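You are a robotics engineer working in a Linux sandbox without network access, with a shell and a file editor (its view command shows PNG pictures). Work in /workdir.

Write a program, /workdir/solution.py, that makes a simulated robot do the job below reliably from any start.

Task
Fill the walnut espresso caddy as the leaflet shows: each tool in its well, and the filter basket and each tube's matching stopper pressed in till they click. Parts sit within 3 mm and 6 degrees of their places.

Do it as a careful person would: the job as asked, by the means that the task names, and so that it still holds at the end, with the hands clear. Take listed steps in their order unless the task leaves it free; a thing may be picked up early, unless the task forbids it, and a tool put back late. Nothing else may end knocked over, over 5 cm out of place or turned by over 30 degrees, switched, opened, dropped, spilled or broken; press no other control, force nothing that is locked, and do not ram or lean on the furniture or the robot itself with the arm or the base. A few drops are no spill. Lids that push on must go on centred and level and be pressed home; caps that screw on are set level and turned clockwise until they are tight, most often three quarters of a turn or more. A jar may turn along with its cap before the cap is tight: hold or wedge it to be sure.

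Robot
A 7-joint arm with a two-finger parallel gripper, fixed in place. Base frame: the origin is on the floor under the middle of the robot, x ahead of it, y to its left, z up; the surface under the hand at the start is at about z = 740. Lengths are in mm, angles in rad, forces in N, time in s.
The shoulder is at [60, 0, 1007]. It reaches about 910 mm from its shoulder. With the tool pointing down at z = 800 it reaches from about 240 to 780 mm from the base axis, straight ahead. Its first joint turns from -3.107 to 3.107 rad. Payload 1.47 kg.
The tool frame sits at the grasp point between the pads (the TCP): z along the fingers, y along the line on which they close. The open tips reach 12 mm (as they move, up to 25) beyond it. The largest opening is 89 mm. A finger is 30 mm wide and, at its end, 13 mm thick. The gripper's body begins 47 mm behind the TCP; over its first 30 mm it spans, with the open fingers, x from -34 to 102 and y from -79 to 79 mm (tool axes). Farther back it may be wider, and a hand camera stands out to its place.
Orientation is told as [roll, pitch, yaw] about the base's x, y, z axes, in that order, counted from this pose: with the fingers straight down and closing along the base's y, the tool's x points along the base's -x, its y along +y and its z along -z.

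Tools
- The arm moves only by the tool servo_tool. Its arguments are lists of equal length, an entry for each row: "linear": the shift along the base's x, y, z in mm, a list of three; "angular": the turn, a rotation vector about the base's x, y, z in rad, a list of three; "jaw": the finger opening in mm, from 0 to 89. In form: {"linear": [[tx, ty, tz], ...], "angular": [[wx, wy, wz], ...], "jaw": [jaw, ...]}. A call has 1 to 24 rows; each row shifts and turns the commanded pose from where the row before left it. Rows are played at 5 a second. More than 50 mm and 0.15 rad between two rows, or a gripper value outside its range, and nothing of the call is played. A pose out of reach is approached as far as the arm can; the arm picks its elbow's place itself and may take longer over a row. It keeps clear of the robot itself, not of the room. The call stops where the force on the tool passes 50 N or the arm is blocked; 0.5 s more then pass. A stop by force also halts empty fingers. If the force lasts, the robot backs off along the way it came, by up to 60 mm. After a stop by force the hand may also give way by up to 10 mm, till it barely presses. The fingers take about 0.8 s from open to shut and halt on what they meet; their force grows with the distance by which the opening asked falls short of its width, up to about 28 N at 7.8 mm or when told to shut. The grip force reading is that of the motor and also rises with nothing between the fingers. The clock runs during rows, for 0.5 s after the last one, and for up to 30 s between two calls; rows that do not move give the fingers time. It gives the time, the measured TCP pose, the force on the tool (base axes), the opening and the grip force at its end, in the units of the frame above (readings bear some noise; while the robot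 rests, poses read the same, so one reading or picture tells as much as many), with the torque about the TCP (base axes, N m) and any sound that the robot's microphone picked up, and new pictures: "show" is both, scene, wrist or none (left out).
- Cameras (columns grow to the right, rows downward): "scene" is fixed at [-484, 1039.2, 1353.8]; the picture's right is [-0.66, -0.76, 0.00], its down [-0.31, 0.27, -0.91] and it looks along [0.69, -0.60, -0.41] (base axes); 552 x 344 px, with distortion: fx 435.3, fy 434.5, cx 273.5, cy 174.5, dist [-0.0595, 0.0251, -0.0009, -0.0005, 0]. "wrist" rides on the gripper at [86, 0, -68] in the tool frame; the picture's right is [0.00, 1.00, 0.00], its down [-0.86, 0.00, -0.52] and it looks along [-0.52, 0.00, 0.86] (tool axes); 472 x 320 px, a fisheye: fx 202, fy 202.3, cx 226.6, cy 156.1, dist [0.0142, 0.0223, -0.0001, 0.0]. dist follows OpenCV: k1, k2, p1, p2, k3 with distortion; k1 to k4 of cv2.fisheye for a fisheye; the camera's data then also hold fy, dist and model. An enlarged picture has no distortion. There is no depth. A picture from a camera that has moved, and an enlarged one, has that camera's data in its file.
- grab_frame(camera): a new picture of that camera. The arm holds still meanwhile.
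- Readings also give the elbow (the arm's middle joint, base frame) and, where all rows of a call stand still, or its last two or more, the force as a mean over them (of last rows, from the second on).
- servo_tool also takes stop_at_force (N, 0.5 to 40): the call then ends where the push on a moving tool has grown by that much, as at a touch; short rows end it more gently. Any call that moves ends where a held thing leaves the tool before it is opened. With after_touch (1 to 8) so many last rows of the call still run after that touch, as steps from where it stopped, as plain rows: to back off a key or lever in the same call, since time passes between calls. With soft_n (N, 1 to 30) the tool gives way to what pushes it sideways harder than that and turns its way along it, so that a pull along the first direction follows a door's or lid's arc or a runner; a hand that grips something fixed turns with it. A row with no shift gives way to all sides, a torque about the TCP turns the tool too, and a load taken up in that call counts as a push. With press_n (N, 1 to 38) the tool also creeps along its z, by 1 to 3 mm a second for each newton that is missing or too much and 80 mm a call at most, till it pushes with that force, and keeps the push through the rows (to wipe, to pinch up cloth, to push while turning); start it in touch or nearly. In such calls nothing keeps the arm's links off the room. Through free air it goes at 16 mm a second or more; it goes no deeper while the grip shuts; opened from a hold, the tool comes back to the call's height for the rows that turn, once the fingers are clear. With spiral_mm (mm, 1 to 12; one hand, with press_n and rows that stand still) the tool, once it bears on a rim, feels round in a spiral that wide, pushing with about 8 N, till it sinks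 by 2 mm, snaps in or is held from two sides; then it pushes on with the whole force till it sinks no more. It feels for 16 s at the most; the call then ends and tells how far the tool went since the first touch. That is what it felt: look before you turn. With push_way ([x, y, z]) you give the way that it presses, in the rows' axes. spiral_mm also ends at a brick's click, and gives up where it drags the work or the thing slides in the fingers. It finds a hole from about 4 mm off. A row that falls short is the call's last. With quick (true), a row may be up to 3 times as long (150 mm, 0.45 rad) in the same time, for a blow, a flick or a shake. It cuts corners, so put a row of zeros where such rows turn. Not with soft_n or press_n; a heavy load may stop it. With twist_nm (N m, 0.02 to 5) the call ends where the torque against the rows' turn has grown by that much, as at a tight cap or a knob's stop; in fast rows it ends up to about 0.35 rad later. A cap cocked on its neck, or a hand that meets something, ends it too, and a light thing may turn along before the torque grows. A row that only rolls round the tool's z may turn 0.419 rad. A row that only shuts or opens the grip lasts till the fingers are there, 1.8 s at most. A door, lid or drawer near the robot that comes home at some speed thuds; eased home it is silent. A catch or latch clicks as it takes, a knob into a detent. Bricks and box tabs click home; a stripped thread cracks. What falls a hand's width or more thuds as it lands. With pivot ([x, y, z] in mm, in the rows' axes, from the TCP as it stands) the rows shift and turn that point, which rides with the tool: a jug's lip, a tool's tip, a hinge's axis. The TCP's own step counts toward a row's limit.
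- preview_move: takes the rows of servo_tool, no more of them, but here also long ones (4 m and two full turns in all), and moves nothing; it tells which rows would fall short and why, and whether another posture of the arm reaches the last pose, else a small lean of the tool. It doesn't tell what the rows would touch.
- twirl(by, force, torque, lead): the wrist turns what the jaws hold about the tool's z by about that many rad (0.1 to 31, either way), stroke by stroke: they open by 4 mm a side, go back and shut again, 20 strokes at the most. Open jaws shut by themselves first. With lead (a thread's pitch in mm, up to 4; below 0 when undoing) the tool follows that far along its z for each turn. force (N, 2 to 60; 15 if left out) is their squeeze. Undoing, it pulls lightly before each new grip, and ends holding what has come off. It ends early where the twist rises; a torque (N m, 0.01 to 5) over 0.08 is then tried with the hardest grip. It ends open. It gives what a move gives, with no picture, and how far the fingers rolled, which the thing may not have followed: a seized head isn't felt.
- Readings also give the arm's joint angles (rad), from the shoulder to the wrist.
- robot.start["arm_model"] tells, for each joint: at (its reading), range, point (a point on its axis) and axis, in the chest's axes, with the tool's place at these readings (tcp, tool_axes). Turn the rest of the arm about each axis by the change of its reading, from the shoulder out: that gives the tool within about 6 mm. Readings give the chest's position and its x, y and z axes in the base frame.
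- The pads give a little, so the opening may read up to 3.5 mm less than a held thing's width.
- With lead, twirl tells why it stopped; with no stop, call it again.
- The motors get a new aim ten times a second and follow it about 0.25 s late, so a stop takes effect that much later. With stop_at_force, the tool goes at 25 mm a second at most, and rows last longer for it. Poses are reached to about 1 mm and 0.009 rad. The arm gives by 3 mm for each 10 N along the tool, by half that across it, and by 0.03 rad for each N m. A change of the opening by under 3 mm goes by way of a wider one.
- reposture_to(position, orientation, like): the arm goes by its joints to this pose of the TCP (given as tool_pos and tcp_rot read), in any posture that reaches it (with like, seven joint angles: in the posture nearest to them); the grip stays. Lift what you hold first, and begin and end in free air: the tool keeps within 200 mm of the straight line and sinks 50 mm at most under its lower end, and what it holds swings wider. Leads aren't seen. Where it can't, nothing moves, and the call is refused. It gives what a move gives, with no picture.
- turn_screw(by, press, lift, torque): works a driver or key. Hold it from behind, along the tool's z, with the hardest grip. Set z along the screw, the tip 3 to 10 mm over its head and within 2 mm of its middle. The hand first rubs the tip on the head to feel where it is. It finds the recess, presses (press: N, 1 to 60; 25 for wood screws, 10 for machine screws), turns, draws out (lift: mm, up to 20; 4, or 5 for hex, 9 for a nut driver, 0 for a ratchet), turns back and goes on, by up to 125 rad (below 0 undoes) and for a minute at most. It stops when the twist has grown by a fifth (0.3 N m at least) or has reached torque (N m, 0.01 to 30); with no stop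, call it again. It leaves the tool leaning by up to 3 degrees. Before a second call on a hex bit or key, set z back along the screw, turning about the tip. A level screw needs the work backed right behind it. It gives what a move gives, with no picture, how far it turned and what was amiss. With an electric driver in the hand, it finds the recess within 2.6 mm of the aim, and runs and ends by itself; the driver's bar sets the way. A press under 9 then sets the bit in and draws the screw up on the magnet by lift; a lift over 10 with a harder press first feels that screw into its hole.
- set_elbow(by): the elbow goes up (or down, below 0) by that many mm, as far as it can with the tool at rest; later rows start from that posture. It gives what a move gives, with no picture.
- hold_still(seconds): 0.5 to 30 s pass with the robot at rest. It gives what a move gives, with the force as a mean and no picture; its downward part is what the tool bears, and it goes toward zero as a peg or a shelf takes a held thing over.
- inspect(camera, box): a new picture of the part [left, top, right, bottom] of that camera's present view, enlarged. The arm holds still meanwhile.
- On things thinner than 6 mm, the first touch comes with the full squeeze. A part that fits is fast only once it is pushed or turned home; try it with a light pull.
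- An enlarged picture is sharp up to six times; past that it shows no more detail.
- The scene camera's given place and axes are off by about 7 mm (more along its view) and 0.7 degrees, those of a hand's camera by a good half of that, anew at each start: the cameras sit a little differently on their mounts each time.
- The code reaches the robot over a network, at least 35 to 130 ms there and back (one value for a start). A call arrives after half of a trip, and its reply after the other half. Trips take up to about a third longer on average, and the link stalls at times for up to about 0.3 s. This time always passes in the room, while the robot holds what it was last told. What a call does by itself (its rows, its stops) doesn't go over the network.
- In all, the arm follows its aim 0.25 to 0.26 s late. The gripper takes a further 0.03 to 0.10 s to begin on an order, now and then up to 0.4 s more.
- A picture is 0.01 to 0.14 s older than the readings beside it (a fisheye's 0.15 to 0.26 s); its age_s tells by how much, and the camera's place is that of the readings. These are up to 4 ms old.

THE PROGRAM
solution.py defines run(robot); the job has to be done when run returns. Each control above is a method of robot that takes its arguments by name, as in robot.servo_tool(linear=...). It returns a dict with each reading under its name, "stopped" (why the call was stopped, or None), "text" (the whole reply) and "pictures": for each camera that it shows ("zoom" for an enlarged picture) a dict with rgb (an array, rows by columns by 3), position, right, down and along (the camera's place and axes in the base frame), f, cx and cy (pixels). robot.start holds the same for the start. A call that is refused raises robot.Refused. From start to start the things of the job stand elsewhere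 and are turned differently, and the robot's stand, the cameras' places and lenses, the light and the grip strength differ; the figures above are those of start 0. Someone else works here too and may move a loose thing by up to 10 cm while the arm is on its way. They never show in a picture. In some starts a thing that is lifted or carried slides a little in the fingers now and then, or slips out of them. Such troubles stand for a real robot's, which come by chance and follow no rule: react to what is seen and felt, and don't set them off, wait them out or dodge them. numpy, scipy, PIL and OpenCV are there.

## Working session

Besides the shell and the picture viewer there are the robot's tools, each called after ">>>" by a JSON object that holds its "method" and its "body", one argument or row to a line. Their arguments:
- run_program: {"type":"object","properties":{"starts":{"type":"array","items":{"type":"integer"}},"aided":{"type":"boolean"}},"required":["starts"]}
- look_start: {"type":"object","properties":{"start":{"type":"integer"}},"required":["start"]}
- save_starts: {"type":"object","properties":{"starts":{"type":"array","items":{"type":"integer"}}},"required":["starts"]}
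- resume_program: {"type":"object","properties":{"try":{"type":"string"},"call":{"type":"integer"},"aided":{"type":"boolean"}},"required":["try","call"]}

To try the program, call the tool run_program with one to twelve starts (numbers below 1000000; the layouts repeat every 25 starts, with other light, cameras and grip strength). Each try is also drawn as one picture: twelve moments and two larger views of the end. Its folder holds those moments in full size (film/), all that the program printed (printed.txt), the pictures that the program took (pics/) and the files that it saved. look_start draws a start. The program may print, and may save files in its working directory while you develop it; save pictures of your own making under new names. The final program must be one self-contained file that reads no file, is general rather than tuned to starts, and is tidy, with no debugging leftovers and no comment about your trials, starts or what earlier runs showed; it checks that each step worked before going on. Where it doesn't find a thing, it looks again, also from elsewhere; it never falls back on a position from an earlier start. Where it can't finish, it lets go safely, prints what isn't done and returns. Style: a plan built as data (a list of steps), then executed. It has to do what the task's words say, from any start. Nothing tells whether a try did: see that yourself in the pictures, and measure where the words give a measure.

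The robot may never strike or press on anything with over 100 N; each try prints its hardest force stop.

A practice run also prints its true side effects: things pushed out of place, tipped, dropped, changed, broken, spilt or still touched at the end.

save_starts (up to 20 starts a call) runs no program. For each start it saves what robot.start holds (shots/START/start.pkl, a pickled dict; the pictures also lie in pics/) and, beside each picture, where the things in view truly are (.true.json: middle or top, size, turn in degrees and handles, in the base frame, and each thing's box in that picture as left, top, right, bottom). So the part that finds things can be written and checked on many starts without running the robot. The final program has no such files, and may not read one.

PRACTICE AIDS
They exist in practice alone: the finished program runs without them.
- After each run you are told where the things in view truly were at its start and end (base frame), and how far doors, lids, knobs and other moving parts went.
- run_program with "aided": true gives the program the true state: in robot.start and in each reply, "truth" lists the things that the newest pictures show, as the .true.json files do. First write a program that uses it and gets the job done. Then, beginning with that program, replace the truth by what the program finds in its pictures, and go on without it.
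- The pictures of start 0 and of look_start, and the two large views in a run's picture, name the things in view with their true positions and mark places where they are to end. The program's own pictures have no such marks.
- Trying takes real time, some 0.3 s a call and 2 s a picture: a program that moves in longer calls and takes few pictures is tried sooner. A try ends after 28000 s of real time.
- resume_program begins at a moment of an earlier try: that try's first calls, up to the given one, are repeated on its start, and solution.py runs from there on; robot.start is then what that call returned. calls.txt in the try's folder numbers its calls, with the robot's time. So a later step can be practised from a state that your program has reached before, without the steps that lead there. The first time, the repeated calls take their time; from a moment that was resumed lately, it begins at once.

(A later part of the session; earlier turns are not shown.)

```bash
cd /workdir && ls && wc -l src/*.py && cat src/a_base.py src/b_model.py src/c_view.py src/d_caddy.py
```

```text
TR.pkl
build.py
data.py
dev.py
e1.py
e2.py
e2r.py
e3.py
e3r.py
e4r.py
g1.py
g2.pkl
g2.py
g3.py
g4.py
g5.py
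k1.py
k2.py
k3.py
k4.py
m1.py
m2.py
m3.py
m4.py
m5.py
m6.py
m7.py
m8.py
m9.py
mont.py
ov.py
p1.py
p2.py
par.sh
pics
replay.py
runs
shots
show.py
sol.py
solution.py
src
start0
sub.py
t1.py
t10.py
t11.py
t12.py
t2.py
t3.py
t4.py
t5.py
t6.py
t7.py
t8.py
t9.py
tr.py
tr.txt
tr2.py
v
xlib.py
   86 src/a_base.py
   70 src/b_model.py
  134 src/c_view.py
   61 src/d_caddy.py
  165 src/e_shape.py
  112 src/f_colour.py
  155 src/g_fit.py
  142 src/h_arm.py
   78 src/i_room.py
  167 src/j_parts.py
  388 src/k_job.py
   25 src/l_plan.py
 1583 total
"""Fill the walnut espresso caddy as its leaflet shows.

The hand camera is calibrated on the caddy, the parts are found by their colours and outlines, and each step of
PLAN is then carried out: look closely, grip, check the grip, carry, seat by feel, and check the result.
Lengths are in mm, angles in rad, forces in N. Poses are 4 x 4 matrices in the base frame.
"""
from dataclasses import dataclass
from itertools import cycle, product

import cv2
import numpy as np
from scipy.spatial.transform import Rotation

# ---------------------------------------------------------------------------------------------------- geometry

UP = np.array([0.0, 0.0, 1.0])


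def unit(v):
    v = np.asarray(v, float)
    return v / (np.linalg.norm(v, axis=-1, keepdims=True) + 1e-12)


def pose(position=(0, 0, 0), turn=(0, 0, 0)):
    """A pose from a position and a rotation vector or matrix."""
    turn = np.asarray(turn, float)
    T = np.eye(4)
    T[:3, :3] = turn if turn.ndim == 2 else Rotation.from_rotvec(turn).as_matrix()
    T[:3, 3] = position
    return T


def poses(positions, turns):
    """A stack of poses from positions and a stack of rotation matrices."""
    stack = np.tile(np.eye(4), (len(turns), 1, 1))
    stack[:, :3, :3], stack[:, :3, 3] = turns, positions
    return stack


def inverse(T):
    return np.linalg.inv(T)


def apply(T, points):
    """The points, given in the frame T (or in each of a stack of frames), in the parent frame."""
    points = np.asarray(points, float)
    if T.ndim == 2:
        return points @ T[:3, :3].T + T[:3, 3]
    return points @ T[:, :3, :3].swapaxes(1, 2) + T[:, None, :3, 3]


def shifted(T, by):
    moved = T.copy()
    moved[..., :3, 3] += by
    return moved


def turned(T, by, about):
    """T turned by a rotation vector about a point."""
    return pose(about, by) @ shifted(T, -np.asarray(about, float))


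def lifted(T, height):
    """T, or each of a stack of poses, raised to at least that height."""
    return shifted(T, np.maximum(height - T[..., 2, 3], 0)[..., None] * UP)


def euler(order, angles):
    """Rotation matrices from angles in degrees, about fixed axes."""
    return Rotation.from_euler(order, angles, degrees=True).as_matrix()


def difference(A, B):
    """The shift and the rotation vector that lead from A to B."""
    return B[:3, 3] - A[:3, 3], Rotation.from_matrix(B[:3, :3] @ A[:3, :3].T).as_rotvec()


def angle(a, b):
    return float(np.arccos(np.clip(np.dot(unit(a), unit(b)), -1, 1)))


def ring(radius, height, count):
    t = (np.arange(count) + 0.5) * 2 * np.pi / count
    return np.c_[radius * np.cos(t), radius * np.sin(t), np.full(count, float(height))]


# ---------------------------------------------------------------------------------------------------- the hand

def mirrored(x, y, z):
    return [(x, y, z), (x, (-y[1], -y[0]), z)]


# Boxes (x range, y range, z range) in the tool frame: knuckles, body, plug, camera with its stalk, wrist.
HAND_BOXES = mirrored((-8, 8), (45, 81), (-92, -42)) + [
    ((-30, 30), (-48, 48), (-80, -47)), ((-38, 38), (-48, 48), (-150, -80)), ((-55, -30), (-18, 18), (-124, -80)),
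    ((74, 104), (-16, 16), (-92, -58)), ((35, 80), (-8, 8), (-125, -80)), ((-48, 48), (-48, 48), (-290, -150))]


def fingertip(opening):
    """How far the finger tips reach beyond the TCP."""
    return -30 + np.sqrt(55 ** 2 - (opening / 2 - 9) ** 2)


def finger_boxes(opening):
    half, tip = opening / 2, fingertip(opening)
    return (mirrored((-15.5, 15.5), (half, half + 7), (tip - 38, tip))
            + mirrored((-10, 10), (half + 7, half + 13), (tip - 38, tip - 4))
            + mirrored((-15.5, 15.5), (half + 1, half + 20), (tip - 52, tip - 36))
            + mirrored((-15.5, 15.5), (half + 1, half + 35), (tip - 70, tip - 48)))


def box_corners(box, margin=0.0):
    return np.array(np.meshgrid(*[(low - margin, high + margin) for low, high in box])).reshape(3, -1).T


# ---------------------------------------------------------------------------------------------------- the caddy

# The caddy's frame lies in the middle of its top face: x along it, y toward the row of tubes.
CADDY_HALF = (162, 76)
BOARD_MIDDLE, BOARD_HALF = (0, 62), (380, 160)
BOARD_TOP, TABLE_TOP, TABLE_FRONT = -29.6, -41.6, -135
WELLS = {"red": (-135, 45, 13.1), "teal": (-95, 45, 13.1), "yellow": (-55, 45, 13.1), "brush": (-17, 40, 7.6),
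         "cup": (29, 40, 27.2), "inner glass": (85, 40, 21.7), "outer glass": (134, 40, 21.7),
         "tamper": (-124, -35, 26.2), "leveller": (-56, -35, 29.2), "portafilter": (118, -35, 31.2)}
DOTS = {(-135, 20): (165, 60, 60), (-95, 20): (70, 135, 130), (-55, 20): (215, 170, 70)}
DOT_RADIUS = 6
CADDY_HEIGHT = 782


def caddy_outline():
    """Points and tangents along the edges of the caddy's top face."""
    circles = list(WELLS.values()) + [(x, y, DOT_RADIUS) for x, y in DOTS]
    rims = [ring(r, 0, int(16 + r)) for _, _, r in circles]
    points = [rim + (x, y, 0) for rim, (x, y, _) in zip(rims, circles)]
    tangents = [unit(np.cross(UP, rim)) for rim in rims]
    for side in (-1, 1):
        for along, count in ((0, 40), (1, 20)):
            edge = np.zeros((count, 3))
            edge[:, along] = np.linspace(-1, 1, count) * (CADDY_HALF[along] - 15)
            edge[:, 1 - along] = side * CADDY_HALF[1 - along]
            points.append(edge)
            tangents.append(np.tile(np.eye(3)[along], (count, 1)))
    return np.vstack(points), np.vstack(tangents)


def caddy_block(caddy):
    return apply(caddy, box_corners([(-half, half) for half in CADDY_HALF] + [(BOARD_TOP, 0)]))


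def ground(caddy, points):
    """The height of the caddy, the board or the table under the points."""
    flat = (points[..., :2] - caddy[:2, 3]) @ caddy[:2, :2]
    on_board, on_caddy = (abs(flat - BOARD_MIDDLE) < BOARD_HALF).all(-1), (abs(flat) < CADDY_HALF).all(-1)
    return caddy[2, 3] + np.where(on_caddy, 0, np.where(on_board, BOARD_TOP, TABLE_TOP))


# ---------------------------------------------------------------------------------------------------- pictures

class View:
    """An enlarged, undistorted picture of the hand camera, and the tool's pose and opening when it was taken."""

    def __init__(self, picture, tool, opening, camera):
        self.focal = picture["f"]
        self.centre = np.array([picture["cx"], picture["cy"]]) - 0.5
        self.size = np.array(picture["rgb"].shape[1::-1])
        self.tool, self.opening, self.camera = tool, opening, camera
        self.smooth = cv2.GaussianBlur(picture["rgb"].astype(np.float32), (0, 0), 0.9)
        self.free = self.free_of_hand()

    @property
    def pose(self):
        return self.tool @ self.camera.mount

    @property
    def eye(self):
        return self.pose[:3, 3]

    @property
    def matrix(self):
        lens = np.array([[self.focal, 0, self.centre[0], 0], [0, self.focal, self.centre[1], 0], [0, 0, 1, 0]])
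        return lens @ inverse(self.pose)

    def project(self, points):
        matrix = self.matrix
        x, y, depth = matrix[:, :3] @ points.reshape(-1, 3).T + matrix[:, 3:]
        at = np.where(depth > 1, [x, y] / np.maximum(depth, 1), -1e4)
        return at.T.reshape(*points.shape[:-1], 2)

    def hull_mask(self, solids):
        """The pixels covered by convex solids, each given by its corner points."""
        mask = np.zeros(self.size[::-1], np.uint8)
        for corners in solids:
            depth = (corners - self.eye) @ self.pose[:3, 2] - 15
            ahead, behind = corners[depth > 0], corners[depth <= 0]
            share = depth[depth > 0, None] / (depth[depth > 0, None] - depth[depth <= 0])
            cut = ahead[:, None] + share[..., None] * (behind - ahead[:, None])
            if len(ahead):
                hull = cv2.convexHull(self.project(np.vstack([ahead, *cut])).astype(np.float32))
                cv2.fillConvexPoly(mask, np.round(hull).astype(np.int32), 1)
        return mask > 0

    def mask(self, corners):
        """Marks the pixels of a convex solid, and a fringe round them, as of no use."""
        self.free &= cv2.dilate(np.uint8(self.hull_mask([corners])), np.ones((9, 9), np.uint8)) == 0

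    def free_of_hand(self):
        boxes = finger_boxes(self.opening) + HAND_BOXES[:3]
        return ~self.hull_mask([apply(self.tool, box_corners(box, 1.2)) for box in boxes])

    def sample(self, image, points, outside=0):
        """The image's values where the points (rows by columns by 3) appear."""
        at = self.project(points).astype(np.float32)
        return cv2.remap(image, at[..., 0], at[..., 1], cv2.INTER_LINEAR, borderValue=(outside,) * 4)

    def frames(self, points, margin):
        column, row = np.moveaxis(self.project(points), -1, 0)
        return (np.minimum(column, row) >= margin) & (column < self.size[0] - margin) & (row < self.size[1] - margin)

    def shows(self, points, margin=3):
        """Which points lie in the picture and clear of the fingers."""
        inside = self.frames(points, margin)
        column, row = np.moveaxis(self.project(points), -1, 0).astype(int) * inside
        return inside & self.free[row, column]

    def edge_profiles(self, points, tangents, reach):
        """Looks across outline points for edges: the normals, the offsets tried and the edge strength at each."""
        rays = points - self.eye
        pixel = np.median(np.linalg.norm(rays, axis=1)) / self.focal
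        step = max(0.5 * pixel, reach / 20)
        count = int(np.ceil(reach / step)) + 3
        offsets = np.arange(-count, count + 1) * step
        normals = unit(np.cross(rays, tangents))
        across = points[:, None] + normals[:, None] * offsets[:, None]
        colour = sum(self.sample(self.smooth, across + k * step * tangents[:, None]) for k in (-4, -2, 0, 2, 4)) / 5
        change = colour[:, 4:] - colour[:, :-4]
        mean = (colour[:, 4:] + colour[:, :-4]) / 2 + 12
        shade = (change * unit(mean)).sum(-1)
        hue = np.maximum((change ** 2).sum(-1) - shade ** 2, 0)
        strength = np.sqrt(shade ** 2 + 9 * hue) / np.linalg.norm(mean, axis=-1)
        return normals, offsets[2:-2], strength * self.shows(across[:, 2:-2], 6), pixel


def edge_peaks(offsets, strength, count=4):
    """The offsets and weights of the strongest edges in each profile."""
    left, middle, right = strength[:, :-2], strength[:, 1:-1], strength[:, 2:]
    peaks = np.where((middle > left) & (middle >= right) & (left > 0) & (right > 0), middle, 0)
    exact = offsets[1:-1] + (offsets[1] - offsets[0]) * (right - left) / (2 * np.maximum(2 * middle - left - right, 1e-9))
    best = np.argsort(-peaks, axis=1)[:, :count]
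    peaks = np.take_along_axis(peaks, best, 1)
    weight = peaks ** 2 / (peaks ** 2 + 0.06 ** 2) * np.sqrt(peaks / (peaks[:, :1] + 1e-9))
    return np.where(peaks > 0, np.take_along_axis(exact, best, 1), 0), weight


def solve_edges(jacobian, offsets, weights, scale, blur, stiffness, strayed=0.0):
    """The step that brings most outline points onto an edge, and the share of each point that it explains.

    Springs of the given stiffness pull back toward the start, from which the pose has already strayed by so much.
    """
    step = np.zeros(jacobian.shape[1])
    for spread in blur * np.array([2, 2, 1.5, 1.5, 1, 1, 1, 1]):
        sigma = np.maximum(spread, 0.6 * scale)[:, None]
        match = weights * np.exp(-0.5 * ((offsets - (jacobian @ step)[:, None]) / sigma) ** 2)
        share = match / (match.sum(1, keepdims=True) + 0.25) / sigma ** 2
        normal = jacobian.T @ (jacobian * share.sum(1)[:, None]) + np.diag(stiffness)
        step = np.linalg.solve(normal, jacobian.T @ (share * offsets).sum(1) - stiffness * strayed)
    return step, match.max(1)


class Camera:
    """The hand camera: its lens, and its mount, which is refined by calibration."""

    def __init__(self, picture):
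        self.lens = picture
        lean = np.arctan2(0.52, 0.854)
        axes = [[0, 1, 0], [-np.cos(lean), 0, -np.sin(lean)], [-np.sin(lean), 0, np.cos(lean)]]
        self.mount = pose((86, 0, -68), np.transpose(axes))
        self.white = np.ones(3, np.float32)

    def box(self, tool, target, radius):
        """The box of the fisheye picture that holds a ball about the target."""
        local = apply(inverse(tool @ self.mount), target)
        off_axis = np.arctan2(np.hypot(*local[:2]), local[2])
        bent = off_axis * (1 + sum(k * off_axis ** (2 * i + 2) for i, k in enumerate(self.lens["dist"][:4])))
        middle = unit(local[:2]) * bent * self.lens["f"] + (self.lens["cx"], self.lens["cy"])
        half = max(np.arctan2(radius, np.linalg.norm(local)) * self.lens["f"], 36)
        size = np.array(self.lens["rgb"].shape[1::-1])
        middle = np.clip(middle, 20, size - 20)
        return [int(v) for v in np.r_[np.maximum(middle - half, 0), np.minimum(middle + half, size)]]


# ---------------------------------------------------------------------------------------------------- finding the caddy

def plane_grid(frame, half_x, half_y, pitch):
    x, y = np.meshgrid(np.arange(-half_x, half_x + 1, pitch), np.arange(-half_y, half_y + 1, pitch))
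    return apply(frame, np.stack([x, y, 0 * x], -1))


def spot_caddy(view):
    """The caddy's rough pose in a wide view, by matching a drawing of its top face."""
    pitch, half = 4, np.add(CADDY_HALF, 12)
    drawing = np.full((2 * half[1] + pitch, 2 * half[0] + pitch, 3), (175, 145, 100), np.float32)
    middle = half + pitch // 2
    cv2.rectangle(drawing, tuple(middle - CADDY_HALF), tuple(middle + CADDY_HALF), (90, 62, 54), -1)
    for x, y, r in WELLS.values():
        cv2.circle(drawing, tuple(middle + (x, y)), round(r), (105, 70, 45) if r > 20 else (20, 20, 20), -1)
    for place, colour in DOTS.items():
        cv2.circle(drawing, tuple(middle + place), DOT_RADIUS, colour, -1)
    drawing = np.log(cv2.resize(drawing, None, fx=1 / pitch, fy=1 / pitch, interpolation=cv2.INTER_AREA) + 20)
    picture = np.log(view.smooth + 20)
    neutral = float(np.median(picture))
    picture[~view.free] = neutral
    best = (-1.0, None)
    for yaw in np.arange(0, 2 * np.pi, np.radians(3)):
        grid = plane_grid(pose((*view.eye[:2], CADDY_HEIGHT), UP * yaw), 640, 640, pitch)
        match = cv2.matchTemplate(view.sample(picture, grid, neutral), drawing, cv2.TM_CCOEFF_NORMED)
        _, quality, _, (column, row) = cv2.minMaxLoc(match)
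        if quality > best[0]:
            best = (quality, pose(grid[row + half[1] // pitch, column + half[0] // pitch], UP * yaw))
    return best[1]


def fit_caddy(views, caddy, reaches, calibrate=False, hidden=None):
    """Fits the caddy's edges, and with calibrate also the camera's mount. Gives the pose and the edges' support."""
    outline, directions = caddy_outline()
    camera, support = views[0].camera, 0.0
    for reach in reaches:
        rows = []
        for view in views:
            points, tangents = apply(caddy, outline), directions @ caddy[:3, :3].T
            keep = view.shows(points, 8)
            if hidden:
                keep &= ~hidden(view.eye, points)
            if keep.sum() < 20:
                continue
            points = points[keep]
            normals, offsets, strength, pixel = view.edge_profiles(points, tangents[keep], reach)
            axes = view.pose[:3, :3]
            jacobian = np.c_[normals, np.cross(points - caddy[:3, 3], normals)[:, 2],
                             -normals @ axes, -np.cross(points - view.eye, normals) @ axes]
            rows.append((jacobian, *edge_peaks(offsets, strength), np.full(len(points), pixel)))
        if not rows:
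            return caddy, 0.0
        free = 1.0 if calibrate else 1e12
        stiffness = np.r_[0.01, 0.01, 1 if calibrate else 30, 100, [0.1 * free] * 3, [1e4 * free] * 3]
        step, explained = solve_edges(*map(np.concatenate, zip(*rows)), reach / 5, stiffness)
        caddy = shifted(turned(caddy, UP * step[3], caddy[:3, 3]), step[:3])
        camera.mount = camera.mount @ pose(step[4:7], step[7:])
        support = float(explained.mean())
    return caddy, support
```

```bash
cd /workdir && cat src/e_shape.py src/f_colour.py src/g_fit.py
```

```text
# ---------------------------------------------------------------------------------------------------- the parts

class Body:
    """A solid of revolution about the z of its frame. The profile lists (radius, height, material up to the next)."""

    def __init__(self, profile, marks=(), frame=np.eye(4)):
        self.frame = frame
        self.corners = np.array([(0, profile[0][1])] + [p[:2] for p in profile[1:]], float)
        self.materials = [p[2] for p in profile[:-1]]
        self.steps = np.diff(self.corners, axis=0)
        bends = [angle(a, b) > 0.5 for a, b in zip(self.steps, self.steps[1:])]
        self.circles = list(marks) + [tuple(corner) for corner, bend, below, above in zip(
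            self.corners[1:], bends, self.materials, self.materials[1:]) if bend or below != above]

    def stations(self, pitch):
        """Evenly spaced places on the profile: radius, height, direction, length and material."""
        for corner, step, material in zip(self.corners, self.steps, self.materials):
            count = int(np.ceil(np.linalg.norm(step) / pitch))
            for k in range(count):
                yield *(corner + step * (k + 0.5) / count), unit(step), np.linalg.norm(step) / count, material

    def skin(self, pitch):
        """Points on the surface, their normals scaled by the area that each stands for, and their materials."""
        points, normals, materials = [], [], []
        for radius, height, (outward, upward), length, material in self.stations(pitch):
            count = max(int(2 * np.pi * radius / pitch), 3)
            points.append(ring(radius, height, count))
            normals.append(ring(upward, -outward, count) * length * 2 * np.pi * radius / count)
            materials += [material] * count
        return apply(self.frame, np.vstack(points)), np.vstack(normals) @ self.frame[:3, :3].T, materials

    def outline(self, eye, pitch):
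        """Points and tangents of the circles, and of the limbs that are seen from the eye."""
        eye = apply(inverse(self.frame), eye)
        points = [ring(radius, height, int(2 * np.pi * radius / pitch)) for radius, height in self.circles]
        tangents = [unit(np.cross(UP, circle)) for circle in points]
        for radius, height, (outward, upward), _, _ in self.stations(pitch):
            grazing = (radius * upward + outward * (eye[2] - height)) / (upward * np.hypot(*eye[:2]) + 1e-9)
            if abs(grazing) < 0.9:
                around = np.arctan2(eye[1], eye[0]) + np.arccos(grazing) * np.array([-1, 1])
                radial = np.c_[np.cos(around), np.sin(around), [0, 0]]
                points.append(radial * radius + UP * height)
                tangents.append(radial * outward + UP * upward)
        return apply(self.frame, np.vstack(points)), np.vstack(tangents) @ self.frame[:3, :3].T

    def slabs(self):
        """The solid cut into short lengths, each given by the points of its two end circles."""
        radii, heights = self.corners[1:-1].T
        cuts = np.linspace(heights[0], heights[-1], 2 + int(np.ptp(heights) / 12))
        for low, high in zip(cuts, cuts[1:]):
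            radius = np.interp(np.linspace(low, high, 12), heights, radii).max()
            yield apply(self.frame, np.vstack([ring(radius, low, 20), ring(radius, high, 20)]))

    def holds(self, points, margin):
        """Which points lie deeper in the solid than the margin."""
        local = (points - self.frame[:3, 3]) @ self.frame[:3, :3]
        radii, heights = self.corners[1:-1].T
        inside = (local[..., 2] > heights[0] + margin) & (local[..., 2] < heights[-1] - margin)
        return inside & (np.hypot(local[..., 0], local[..., 1]) < np.interp(local[..., 2], heights, radii) - margin)


class Shape:
    """A part's form and the materials that give it away. Its frame lies in the middle of its foot, with z upward."""

    def __init__(self, telltale, *bodies):
        self.telltale, self.bodies, self.round = telltale.split(), bodies, len(bodies) == 1
        self.radius, self.height = bodies[0].corners.max(0)
        skins = [body.skin(np.clip(self.radius / 3.5, 4, 7)) for body in bodies]
        self.points, self.normals, self.materials = map(np.concatenate, zip(*skins))
        self.hull = np.vstack([apply(body.frame, ring(*corner, 16)) for body in bodies for corner in body.corners[1:-1]])
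        self.slabs = [slab for body in bodies for slab in body.slabs()]
        self.middle = (self.hull.min(0) + self.hull.max(0)) / 2
        self.reach = np.linalg.norm(self.hull - self.middle, axis=1).max()
        patch = self.points[np.isin(self.materials, self.telltale)]
        self.patch, self.patch_radius = patch.mean(0), np.sort(np.ptp(patch, axis=0))[1] / 2

    def contains(self, T, point):
        return any(body.holds(apply(inverse(T), point), -2) for body in self.bodies)

    def hides(self, T, eye, points, margin=0.25):
        """Which points the part, at the pose T, hides from the eye."""
        eye, points = apply(inverse(T), eye), apply(inverse(T), points)
        rays = unit(eye - points)
        start = np.maximum(((self.middle - points) * rays).sum(1) - self.reach, 0)
        path = points[:, None] + rays[:, None] * (start[:, None] + np.arange(1, 2 * self.reach, 1.5))[..., None]
        return np.any([body.holds(path, margin).any(1) for body in self.bodies], axis=0)

    def outline(self, T, eye, pitch=2.5):
        """Points and tangents of the edges that the part, at the pose T, shows to the eye."""
        outlines = [body.outline(apply(inverse(T), eye), pitch) for body in self.bodies]
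        points, tangents = map(np.vstack, zip(*outlines))
        points, tangents = apply(T, points), tangents @ T[:3, :3].T
        seen = ~self.hides(T, eye, points)
        return points[seen], tangents[seen]


def tube(colour):
    return Shape(colour, Body([(0, 0, "beans"), (12, 0, "beans"), (12.5, 1.2, "beans"), (12.5, 52, colour),
                               (12.5, 74, "glass"), (12.5, 85, "glass"), (0, 85)], marks=[(10.8, 85)]))


def stopper(colour):
    corners = (0, 0), (8.8, 0), (10.6, 1.5), (10.6, 9), (13.5, 9), (13.5, 19.6), (12, 21), (0, 21)
    return Shape(colour, Body([(*corner, colour) for corner in corners]))


COLOURS = ("red", "teal", "yellow")
SHAPES = {
    **{f"{colour} tube": tube(colour) for colour in COLOURS},
    **{f"{colour} stopper": stopper(colour) for colour in COLOURS},
    "brush": Shape("beech", Body([
        (0, 0, "beech"), (6.5, 0, "beech"), (7, 2, "beech"), (7, 70, "chrome"), (6.2, 72, "chrome"),
        (6.2, 85, "bristles"), (6.6, 107, "bristles"), (0, 107)])),
    "cup": Shape("black hollow", Body([
        (0, 0, "black"), (26, 0, "black"), (26.5, 1.2, "black"), (26.5, 58, "hollow"), (0, 58)], marks=[(25.2, 58)])),
    "glass": Shape("glass", Body([
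        (0, 0, "glass"), (20.5, 0, "glass"), (21, 1.2, "glass"), (21, 56, "glass"), (0, 56)],
        marks=[(21.1, 26), (21.1, 42)])),
    "tamper": Shape("walnut", Body([
        (0, 0, "chrome"), (24.8, 0, "chrome"), (25.5, 1.5, "chrome"), (25.5, 7.5, "steel"), (12.8, 9, "walnut"),
        (9.7, 20, "walnut"), (9.7, 35, "walnut"), (15.8, 53, "walnut"), (16.8, 60, "walnut"), (16.4, 64, "walnut"),
        (15.2, 67.5, "walnut"), (13.3, 70.5, "walnut"), (10.8, 73, "walnut"), (0, 73)], marks=[(24, 9)])),
    "leveller": Shape("copper", Body([
        (0, 0, "chrome"), (27.5, 0, "chrome"), (28.5, 2.5, "chrome"), (28.5, 14, "copper"), (28.2, 31, "copper"),
        (27.1, 34, "copper"), (0, 34)])),
    "basket": Shape("steel", Body([
        (0, 0, "chrome"), (25, 0, "chrome"), (26.5, 2, "chrome"), (26.5, 25, "chrome"), (29.5, 25, "chrome"),
        (29.5, 26, "steel"), (0, 26)], marks=[(25.8, 26)])),
    "portafilter": Shape(
        "black",
        Body([(0, 0, "chrome"), (29, 0, "chrome"), (30.5, 2, "chrome"), (30.5, 32, "chrome"), (0, 32)], marks=[(27.2, 32)]),
        Body([(0, 30, "chrome"), (5, 30, "chrome"), (5, 52, "black"), (7.6, 52, "black"), (11.3, 55, "black"),
              (11.3, 135.5, "black"), (10, 137, "black"), (0, 137)], frame=pose((0, 0, 23), (0, -np.pi / 2, 0)))),
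}
CLOTH = Shape("paper", Body([(0, 0, "paper"), (85, 0, "paper"), (60, 60, "paper"), (25, 130, "paper"), (0, 130)]))


class Sheet:
    """The leaflet's face. Its frame lies in the middle of its lower edge, with y toward its back."""
    half_width, length, lean = 210, 297, 0.47
    slope = np.array([0, np.sin(lean), np.cos(lean)])
    middle, reach = np.zeros(3), 210

    def __init__(self):
        edge, _ = self.outline(np.eye(4), None)
        inward = np.where(edge[:, 2:] > 0, np.outer(-np.sign(edge[:, 0]), (1, 0, 0)), self.slope)
        self.points = np.vstack([edge + 6 * inward, edge - 8 * inward])
        self.normals = np.tile(np.cross((1, 0, 0), self.slope), (len(self.points), 1))
        self.materials = np.repeat(["paper", "table"], len(edge))
        self.hull = self.at(*np.array([(-1, 1, -1, 1), (0, 0, 1, 1)]) * [[self.half_width], [self.length]])
        self.slabs = [self.slope * up + box_corners([(-213, 213), (-2, 60), (0, 6)]) for up in range(0, self.length, 6)]

    def at(self, across, up):
        return np.outer(across, (1, 0, 0)) + np.outer(up, self.slope)

    def outline(self, T, _eye):
        across, up = np.arange(-200, 201, 8), np.arange(5, 150, 8)
        points = np.vstack([self.at(across, 0 * across)] + [self.at(0 * up + side * self.half_width, up) for side in (-1, 1)])
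        tangents = np.array([(1, 0, 0)] * len(across) + [self.slope] * 2 * len(up))
        return apply(T, points), tangents @ T[:3, :3].T


LEAFLET = Sheet()


# ---------------------------------------------------------------------------------------------------- finding the parts

# Mean, spread and correlations of log(red / green), log(blue / green) and log(brightness), relative to the board.
MATERIALS = {
    "board": ((0.00, 0.00, -0.01), (0.02, 0.03, 0.18), (-0.4, -0.4, 0.3)),
    "table": ((0.09, -0.10, -0.37), (0.03, 0.07, 0.18), (-0.8, -0.4, 0.4)),
    "red": ((0.70, 0.12, -0.70), (0.20, 0.11, 0.37), (0.0, -0.3, 0.7)),
    "teal": ((-0.68, 0.21, -0.54), (0.20, 0.08, 0.32), (-0.6, -0.2, 0.7)),
    "yellow": ((0.11, -0.77, -0.36), (0.05, 0.25, 0.36), (-0.6, -0.7, 0.5)),
    "beans": ((-0.14, 0.15, -0.67), (0.04, 0.05, 0.25), (-0.6, -0.2, 0.4)),
    "glass": ((-0.16, 0.12, -0.31), (0.05, 0.06, 0.20), (-0.6, 0.1, -0.1)),
    "black": ((-0.05, 0.11, -1.20), (0.06, 0.11, 0.32), (-0.8, -0.3, 0.3)),
    "hollow": ((-0.05, 0.09, -1.85), (0.06, 0.10, 0.55), (-0.7, -0.3, 0.3)),
    "walnut": ((0.16, -0.01, -1.03), (0.07, 0.11, 0.32), (-0.8, -0.5, 0.6)),
    "copper": ((0.53, -0.53, -0.75), (0.09, 0.20, 0.45), (-0.8, -0.7, 0.7)),
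    "steel": ((-0.14, 0.27, -0.27), (0.03, 0.04, 0.40), (-0.3, -0.2, 0.5)),
    "beech": ((0.16, -0.24, -0.51), (0.04, 0.08, 0.25), (-0.8, -0.5, 0.6)),
    "bristles": ((0.04, -0.09, -0.58), (0.03, 0.06, 0.27), (-0.7, -0.6, 0.7)),
    "paper": ((-0.10, 0.18, 0.15), (0.025, 0.05, 0.22), (-0.6, -0.3, 0.3)),
}
LAYERS = {material: index for index, material in enumerate(MATERIALS)}


def board_colour(views, caddy):
    grid = plane_grid(shifted(caddy @ pose((*BOARD_MIDDLE, 0)), UP * BOARD_TOP), *np.subtract(BOARD_HALF, 10), 8)
    bare = ground(caddy, grid) < caddy[2, 3]
    return np.median(np.vstack([view.sample(view.smooth, grid)[view.shows(grid) & bare] for view in views]), axis=0)


def likeness(view):
    """For each material and pixel: from 1 where it looks like that material to -1 where it looks like another."""
    red, green, blue = cv2.split(np.log(view.smooth * np.float32(150 / view.camera.white) + 10))
    colour = np.reshape([red - green, blue - green, (red + green + blue) / 3 - np.float32(np.log(160))], (3, -1))
    density = []
    for mean, spread, (a, b, c) in MATERIALS.values():
        root = np.linalg.cholesky(np.outer(spread, spread) * [[1, a, b], [a, 1, c], [b, c, 1]]).astype(np.float32)
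        distance = np.square(np.linalg.inv(root) @ (colour - np.float32(mean)[:, None])).sum(0)
        density.append(1 / np.square(np.square(1 + distance / 5)) / np.diag(root).prod())
    density = np.reshape(density, (-1, *red.shape))
    rivals = density[:2].sum(0) + 0.1 * (density.sum(0) - density) + 0.05
    return (density - rivals) / (density + rivals) * view.free


class Evidence:
    """What some views say about the materials at any place. A match counts for little where no wood lies behind it."""
    SCALE = 127

    def __init__(self, views, caddy, clutter=()):
        self.views, self.layers = views, []
        table = apply(caddy, box_corners([(-650, 520), (TABLE_FRONT, 520), (TABLE_TOP, TABLE_TOP)]))
        for view in views:
            trust = np.where(view.hull_mask([table]) & ~view.hull_mask(clutter), 1, 0.25).astype(np.float32)
            layers = likeness(view) * self.SCALE
            self.layers.append(np.minimum(layers, layers * trust).astype(np.int8))

    def explain(self, solids):
        """Lets the pixels of these solids no longer speak for anything else."""
        for view, layers in zip(self.views, self.layers):
            covered = view.hull_mask(solids)
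            layers[:, covered] = np.minimum(layers[:, covered], 0)

    def peaks(self, shape, caddy, region, count):
        """The places in the region (x and y ranges about the caddy) most like the part's telltale patch."""
        (left, right), (front, back) = region
        x, y, z = np.meshgrid(np.arange(left, right, 5), np.arange(front, back, 5), np.arange(TABLE_TOP + 11, 65, 10))
        grid = apply(caddy, np.stack([x, y, z], -1).reshape(len(x), -1, 3)).astype(np.float32)
        total, seen = 0, 0.7
        for view, layers in zip(self.views, self.layers):
            blur = max(int(1.5 * shape.patch_radius * view.focal / (view.eye[2] - caddy[2, 3])), 1)
            layer = layers[[LAYERS[material] for material in shape.telltale]].max(0) / np.float32(self.SCALE)
            values = view.sample(cv2.blur(layer, (blur, blur)), grid)
            total, seen = total + values, seen + (values != 0)
        score, grid, found = (total / seen).ravel(), grid.reshape(-1, 3), []
        while len(found) < count and score.max() > -0.25:
            found.append(grid[score.argmax()])
            score[np.hypot(*(grid - found[-1]).T[:2]) < 2 * shape.patch_radius + 8] = -1
        return found

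    def score(self, shape, tried, count=240):
        """For a stack of poses: the evidence summed over the part's area in all views, and that area."""
        pick = np.flatnonzero(shape.materials != "chrome")
        pick = pick[::1 + len(pick) // count]
        layer = np.array([LAYERS[material] for material in shape.materials[pick]])
        points = np.c_[shape.points[pick], np.ones(len(pick))].T.astype(np.float32)
        middles = apply(tried, [shape.middle])[:, 0]
        total, area = np.zeros(len(tried)), np.zeros(len(tried))
        for view, layers in zip(self.views, self.layers):
            if not view.frames(middles, -60 - shape.reach).any():
                continue
            x, y, depth = ((view.matrix @ tried).astype(np.float32) @ points).swapaxes(0, 1)
            column, row = ((v / np.maximum(depth, 1) + 0.5).astype(np.int32) for v in (x, y))
            inside = (column > 0) & (column < view.size[0]) & (row > 0) & (row < view.size[1]) & (depth > 1)
            pixel = (row * view.size[0] + column) * inside
            toward = np.einsum("ni,nij->nj", unit(view.eye - middles), tried[:, :3, :3])
            facing = np.maximum(toward @ shape.normals[pick].T, 0) * inside
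            total += (layers.ravel()[pixel + layer * view.free.size] * facing).sum(1)
            area += (view.free.ravel()[pixel] * facing).sum(1)
        return total / self.SCALE, area

    def climb(self, shape, T, spread, turning, rest=lambda tried: tried, rounds=9):
        """Improves a pose by trying random neighbours, ever closer. Gives it with its mean and total evidence."""
        random = np.random.default_rng(0)
        for scale in 0.75 ** np.arange(rounds):
            steps = random.normal(size=(50, 6)) * scale * np.r_[spread, spread, 0, turning]
            steps[0] = 0
            turns = Rotation.from_rotvec(steps[:, 3:]).as_matrix() @ T[:3, :3]
            tried = rest(poses(apply(T, shape.middle) + steps[:, :3] - turns @ shape.middle, turns))
            total, area = self.score(shape, tried)
            T = tried[total.argmax()]
        return T, total.max() / (area[total.argmax()] + 1e-6), total.max()


def fit_edges(views, shape, T, reaches, slack=(2, 2, 2, 0.08, 0.08, 0.08), axes=np.eye(3), hidden=None):
    """Fits a part's edges. Slack tells how freely it shifts along and turns about the axes. Gives pose and support.

    The part may also look a little thicker or thinner than it is, which must not pass for a change of distance.
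    """
    stiffness, strayed, support = 1 / np.square([*slack, 0.15]), np.zeros(7), 0.0
    for reach in reaches:
        middle, rows = apply(T, shape.middle), []
        for view in views:
            points, tangents = shape.outline(T, view.eye)
            keep = view.shows(points, 8)
            if hidden:
                keep &= ~hidden(view.eye, points)
            if keep.sum() < 10:
                continue
            points = points[keep]
            normals, offsets, strength, pixel = view.edge_profiles(points, tangents[keep], reach)
            outward = unit(np.cross(np.cross(T[:3, 2], points - T[:3, 3]), T[:3, 2]))
            jacobian = np.c_[normals @ axes, np.cross(points - middle, normals) @ axes, (normals * outward).sum(1)]
            rows.append((jacobian, *edge_peaks(offsets, strength), np.full(len(normals), pixel)))
        if not rows:
            return T, 0.0
        step, explained = solve_edges(*map(np.concatenate, zip(*rows)), reach / 5, stiffness, strayed)
        T = shifted(turned(T, axes @ step[3:6], middle), axes @ step[:3])
        strayed[:6] += step[:6]
        support = float(explained.mean())
    return T, support


def resting(shape, caddy, tried):
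    """A stack of poses, each lowered or raised till the part touches the ground."""
    points = apply(tried, np.vstack([shape.hull, shape.points[::4]]))
    return shifted(tried, np.outer((ground(caddy, points) - points[..., 2]).max(1), UP))


def attitudes(shape):
    """Rotations that sample the ways in which a part may rest."""
    if shape.round:
        return euler("xyz", [(0, tilt, heading) for tilt in (0, 20, 40, 60, 78, 95, 120, 160, 180) for heading in
                             np.linspace(0, 360, 1 + int(23 * np.sin(np.radians(tilt))), endpoint=False)])
    return euler("xyz", [(roll, -5, heading) for roll in (0, 180) for heading in range(0, 360, 8)])


SURE, LIKELY = 0.55, 0.35  # merits of sightings


@dataclass
class Sighting:
    """A part's pose, and how well its colours and edges there agree with the pictures."""
    pose: np.ndarray
    colour: float
    edges: float

    @property
    def merit(self):
        return self.edges + 0.5 * min(self.colour, 0.5) - 0.05 * (self.pose[2, 2] < -0.5)


def judge(evidence, shape, T, reaches, **freedom):
    """Fits a part's edges from a rough pose, in the sharpest views of it."""
    middle = apply(T, shape.middle)
    views = sorted((view for view in evidence.views if view.frames(middle, 15)),
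                   key=lambda view: np.linalg.norm(middle - view.eye) / view.focal)[:4]
    T, edges = fit_edges(views, shape, T, reaches, **freedom)
    total, area = evidence.score(shape, T[None], 5000)
    return Sighting(T, total[0] / (area[0] + 1e-6), edges * len(views) / max(len(views), len(evidence.views[:2])))


def ranked(sightings):
    return sorted(sightings, key=lambda sighting: -sighting.merit)


def search(evidence, shape, caddy, region, places, seeds, hints=(), hidden=None):
    """Sightings of a part in a region, best first. It tries the hints, so many places, and so many attitudes at each."""
    turns, rough = attitudes(shape), []
    pointing, turning = (turns[:, :, 2], (0.15, 0.15, 0.15)) if shape.round else (turns[:, :, 0], (0.04, 0.04, 0.12))
    for place in evidence.peaks(shape, caddy, region, places):
        tried = resting(shape, caddy, poses(place - turns @ shape.patch, turns))
        total = evidence.score(shape, tried)[0] - 1e9 * (turns[:, 2, 2] < -0.7)
        if shape.round:
            total[0] = np.inf
        for _ in range(seeds):
            best = total.argmax()
            total[pointing @ pointing[best] > 0.7] = -np.inf
            rough.append(evidence.climb(shape, tried[best], 3 + shape.reach / 8, turning,
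                                        lambda nearby: resting(shape, caddy, nearby)))
    rough = distinct(shape, [T for T, colour, _ in sorted(rough, key=lambda found: -found[2]) if colour > -0.2], 5)
    reaches = (5, 3, 2) if shape.round else (9, 6, 4, 2)
    sightings = [judge(evidence, shape, T, reaches, hidden=hidden) for T in [*hints, *rough[:max(places, seeds)]]]
    for change in look_alikes(shape) if sightings else ():
        sightings.append(judge(evidence, shape, ranked(sightings)[0].pose @ change, reaches, hidden=hidden))
    return ranked(sightings)


def look_alikes(shape):
    """Changes of a part's pose that leave it looking much the same: reversals, and shifts along its length."""
    over, length = (np.pi, 0, 0), UP if shape.round else np.array([1.0, 0, 0])
    return [turned(np.eye(4), over if shape.round else UP * np.pi, shape.patch), turned(np.eye(4), over, shape.middle),
            pose(8 * length), pose(-8 * length)]


def gap(shape, A, B):
    """How far apart two poses of a part are, at the worst of its ends."""
    ends = np.array([(0, 0, 0), (0, 0, shape.height)] if shape.round else shape.hull)
    return np.linalg.norm(apply(A, ends) - apply(B, ends), axis=1).max()


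def distinct(shape, tried, spacing):
    """The poses, without those that lie close to an earlier one."""
    kept = []
    for T in tried:
        if all(gap(shape, T, other) > spacing for other in kept):
            kept.append(T)
    return kept


def steadied(shape, T):
    """A fitted pose, set exactly upright if it nearly is."""
    if not shape.round or angle(T[:3, 2], UP) > 0.07:
        return T
    return turned(T, np.cross(T[:3, 2], UP), apply(T, shape.middle))


def fit_held(view, caddy, part, hold):
    """The sighting of a part between the fingers, where it may have slid or swung from the hold it was given."""
    evidence, across = Evidence([view], caddy), view.tool[:3, 1]
    level = unit(np.cross(across, UP))
    axes = np.c_[level, across, np.cross(level, across)]
    expected, pads = view.tool @ inverse(hold), apply(view.tool, UP * (fingertip(part.width) - 8))
    freedom, found = dict(slack=(0.6, 0.25, 1.5, 0.007, 0.03, 0.007), axes=axes), []
    for swings, slides in (((0, -0.2, 0.2), (0, 6, 12)), (np.arange(-1.6, 1.61, 0.2), (0, 9, 18, 27))):
        for swing, slide in product(swings, slides):
            T = shifted(turned(expected, across * swing, pads), -axes[:, 2] * slide)
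            found.append(judge(evidence, part.shape, T, (5, 3, 1.5, 1), **freedom))
        best = ranked(found)[0]
        if best.merit > SURE:
            break
    return found[0] if found[0].merit > best.merit - 0.03 else best


def find_scenery(views, caddy):
    """The leaflet and the cloth, which stand behind the board, each with its pose if it is seen."""
    evidence, found = Evidence(views, caddy, [caddy_block(caddy)]), []
    for shape, headings in ((LEAFLET, np.arange(-0.5, 0.51, 0.05)), (CLOTH, [0])):
        tried = np.array([caddy @ pose((x, y, TABLE_TOP), UP * heading) for heading in headings
                          for x in range(-450, 451, 45) for y in range(230, 460, 8)])
        T, colour, _ = evidence.climb(shape, tried[evidence.score(shape, tried)[0].argmax()], 15, (0, 0, 0.06))
        if shape is LEAFLET:
            T = fit_edges(views, shape, T, (12, 8, 4), slack=(8, 8, 1e-3, 1e-5, 1e-5, 0.04))[0]
        if colour > -0.2:
            found.append((shape, T))
            evidence.explain([apply(T, shape.hull)])
    return found
```

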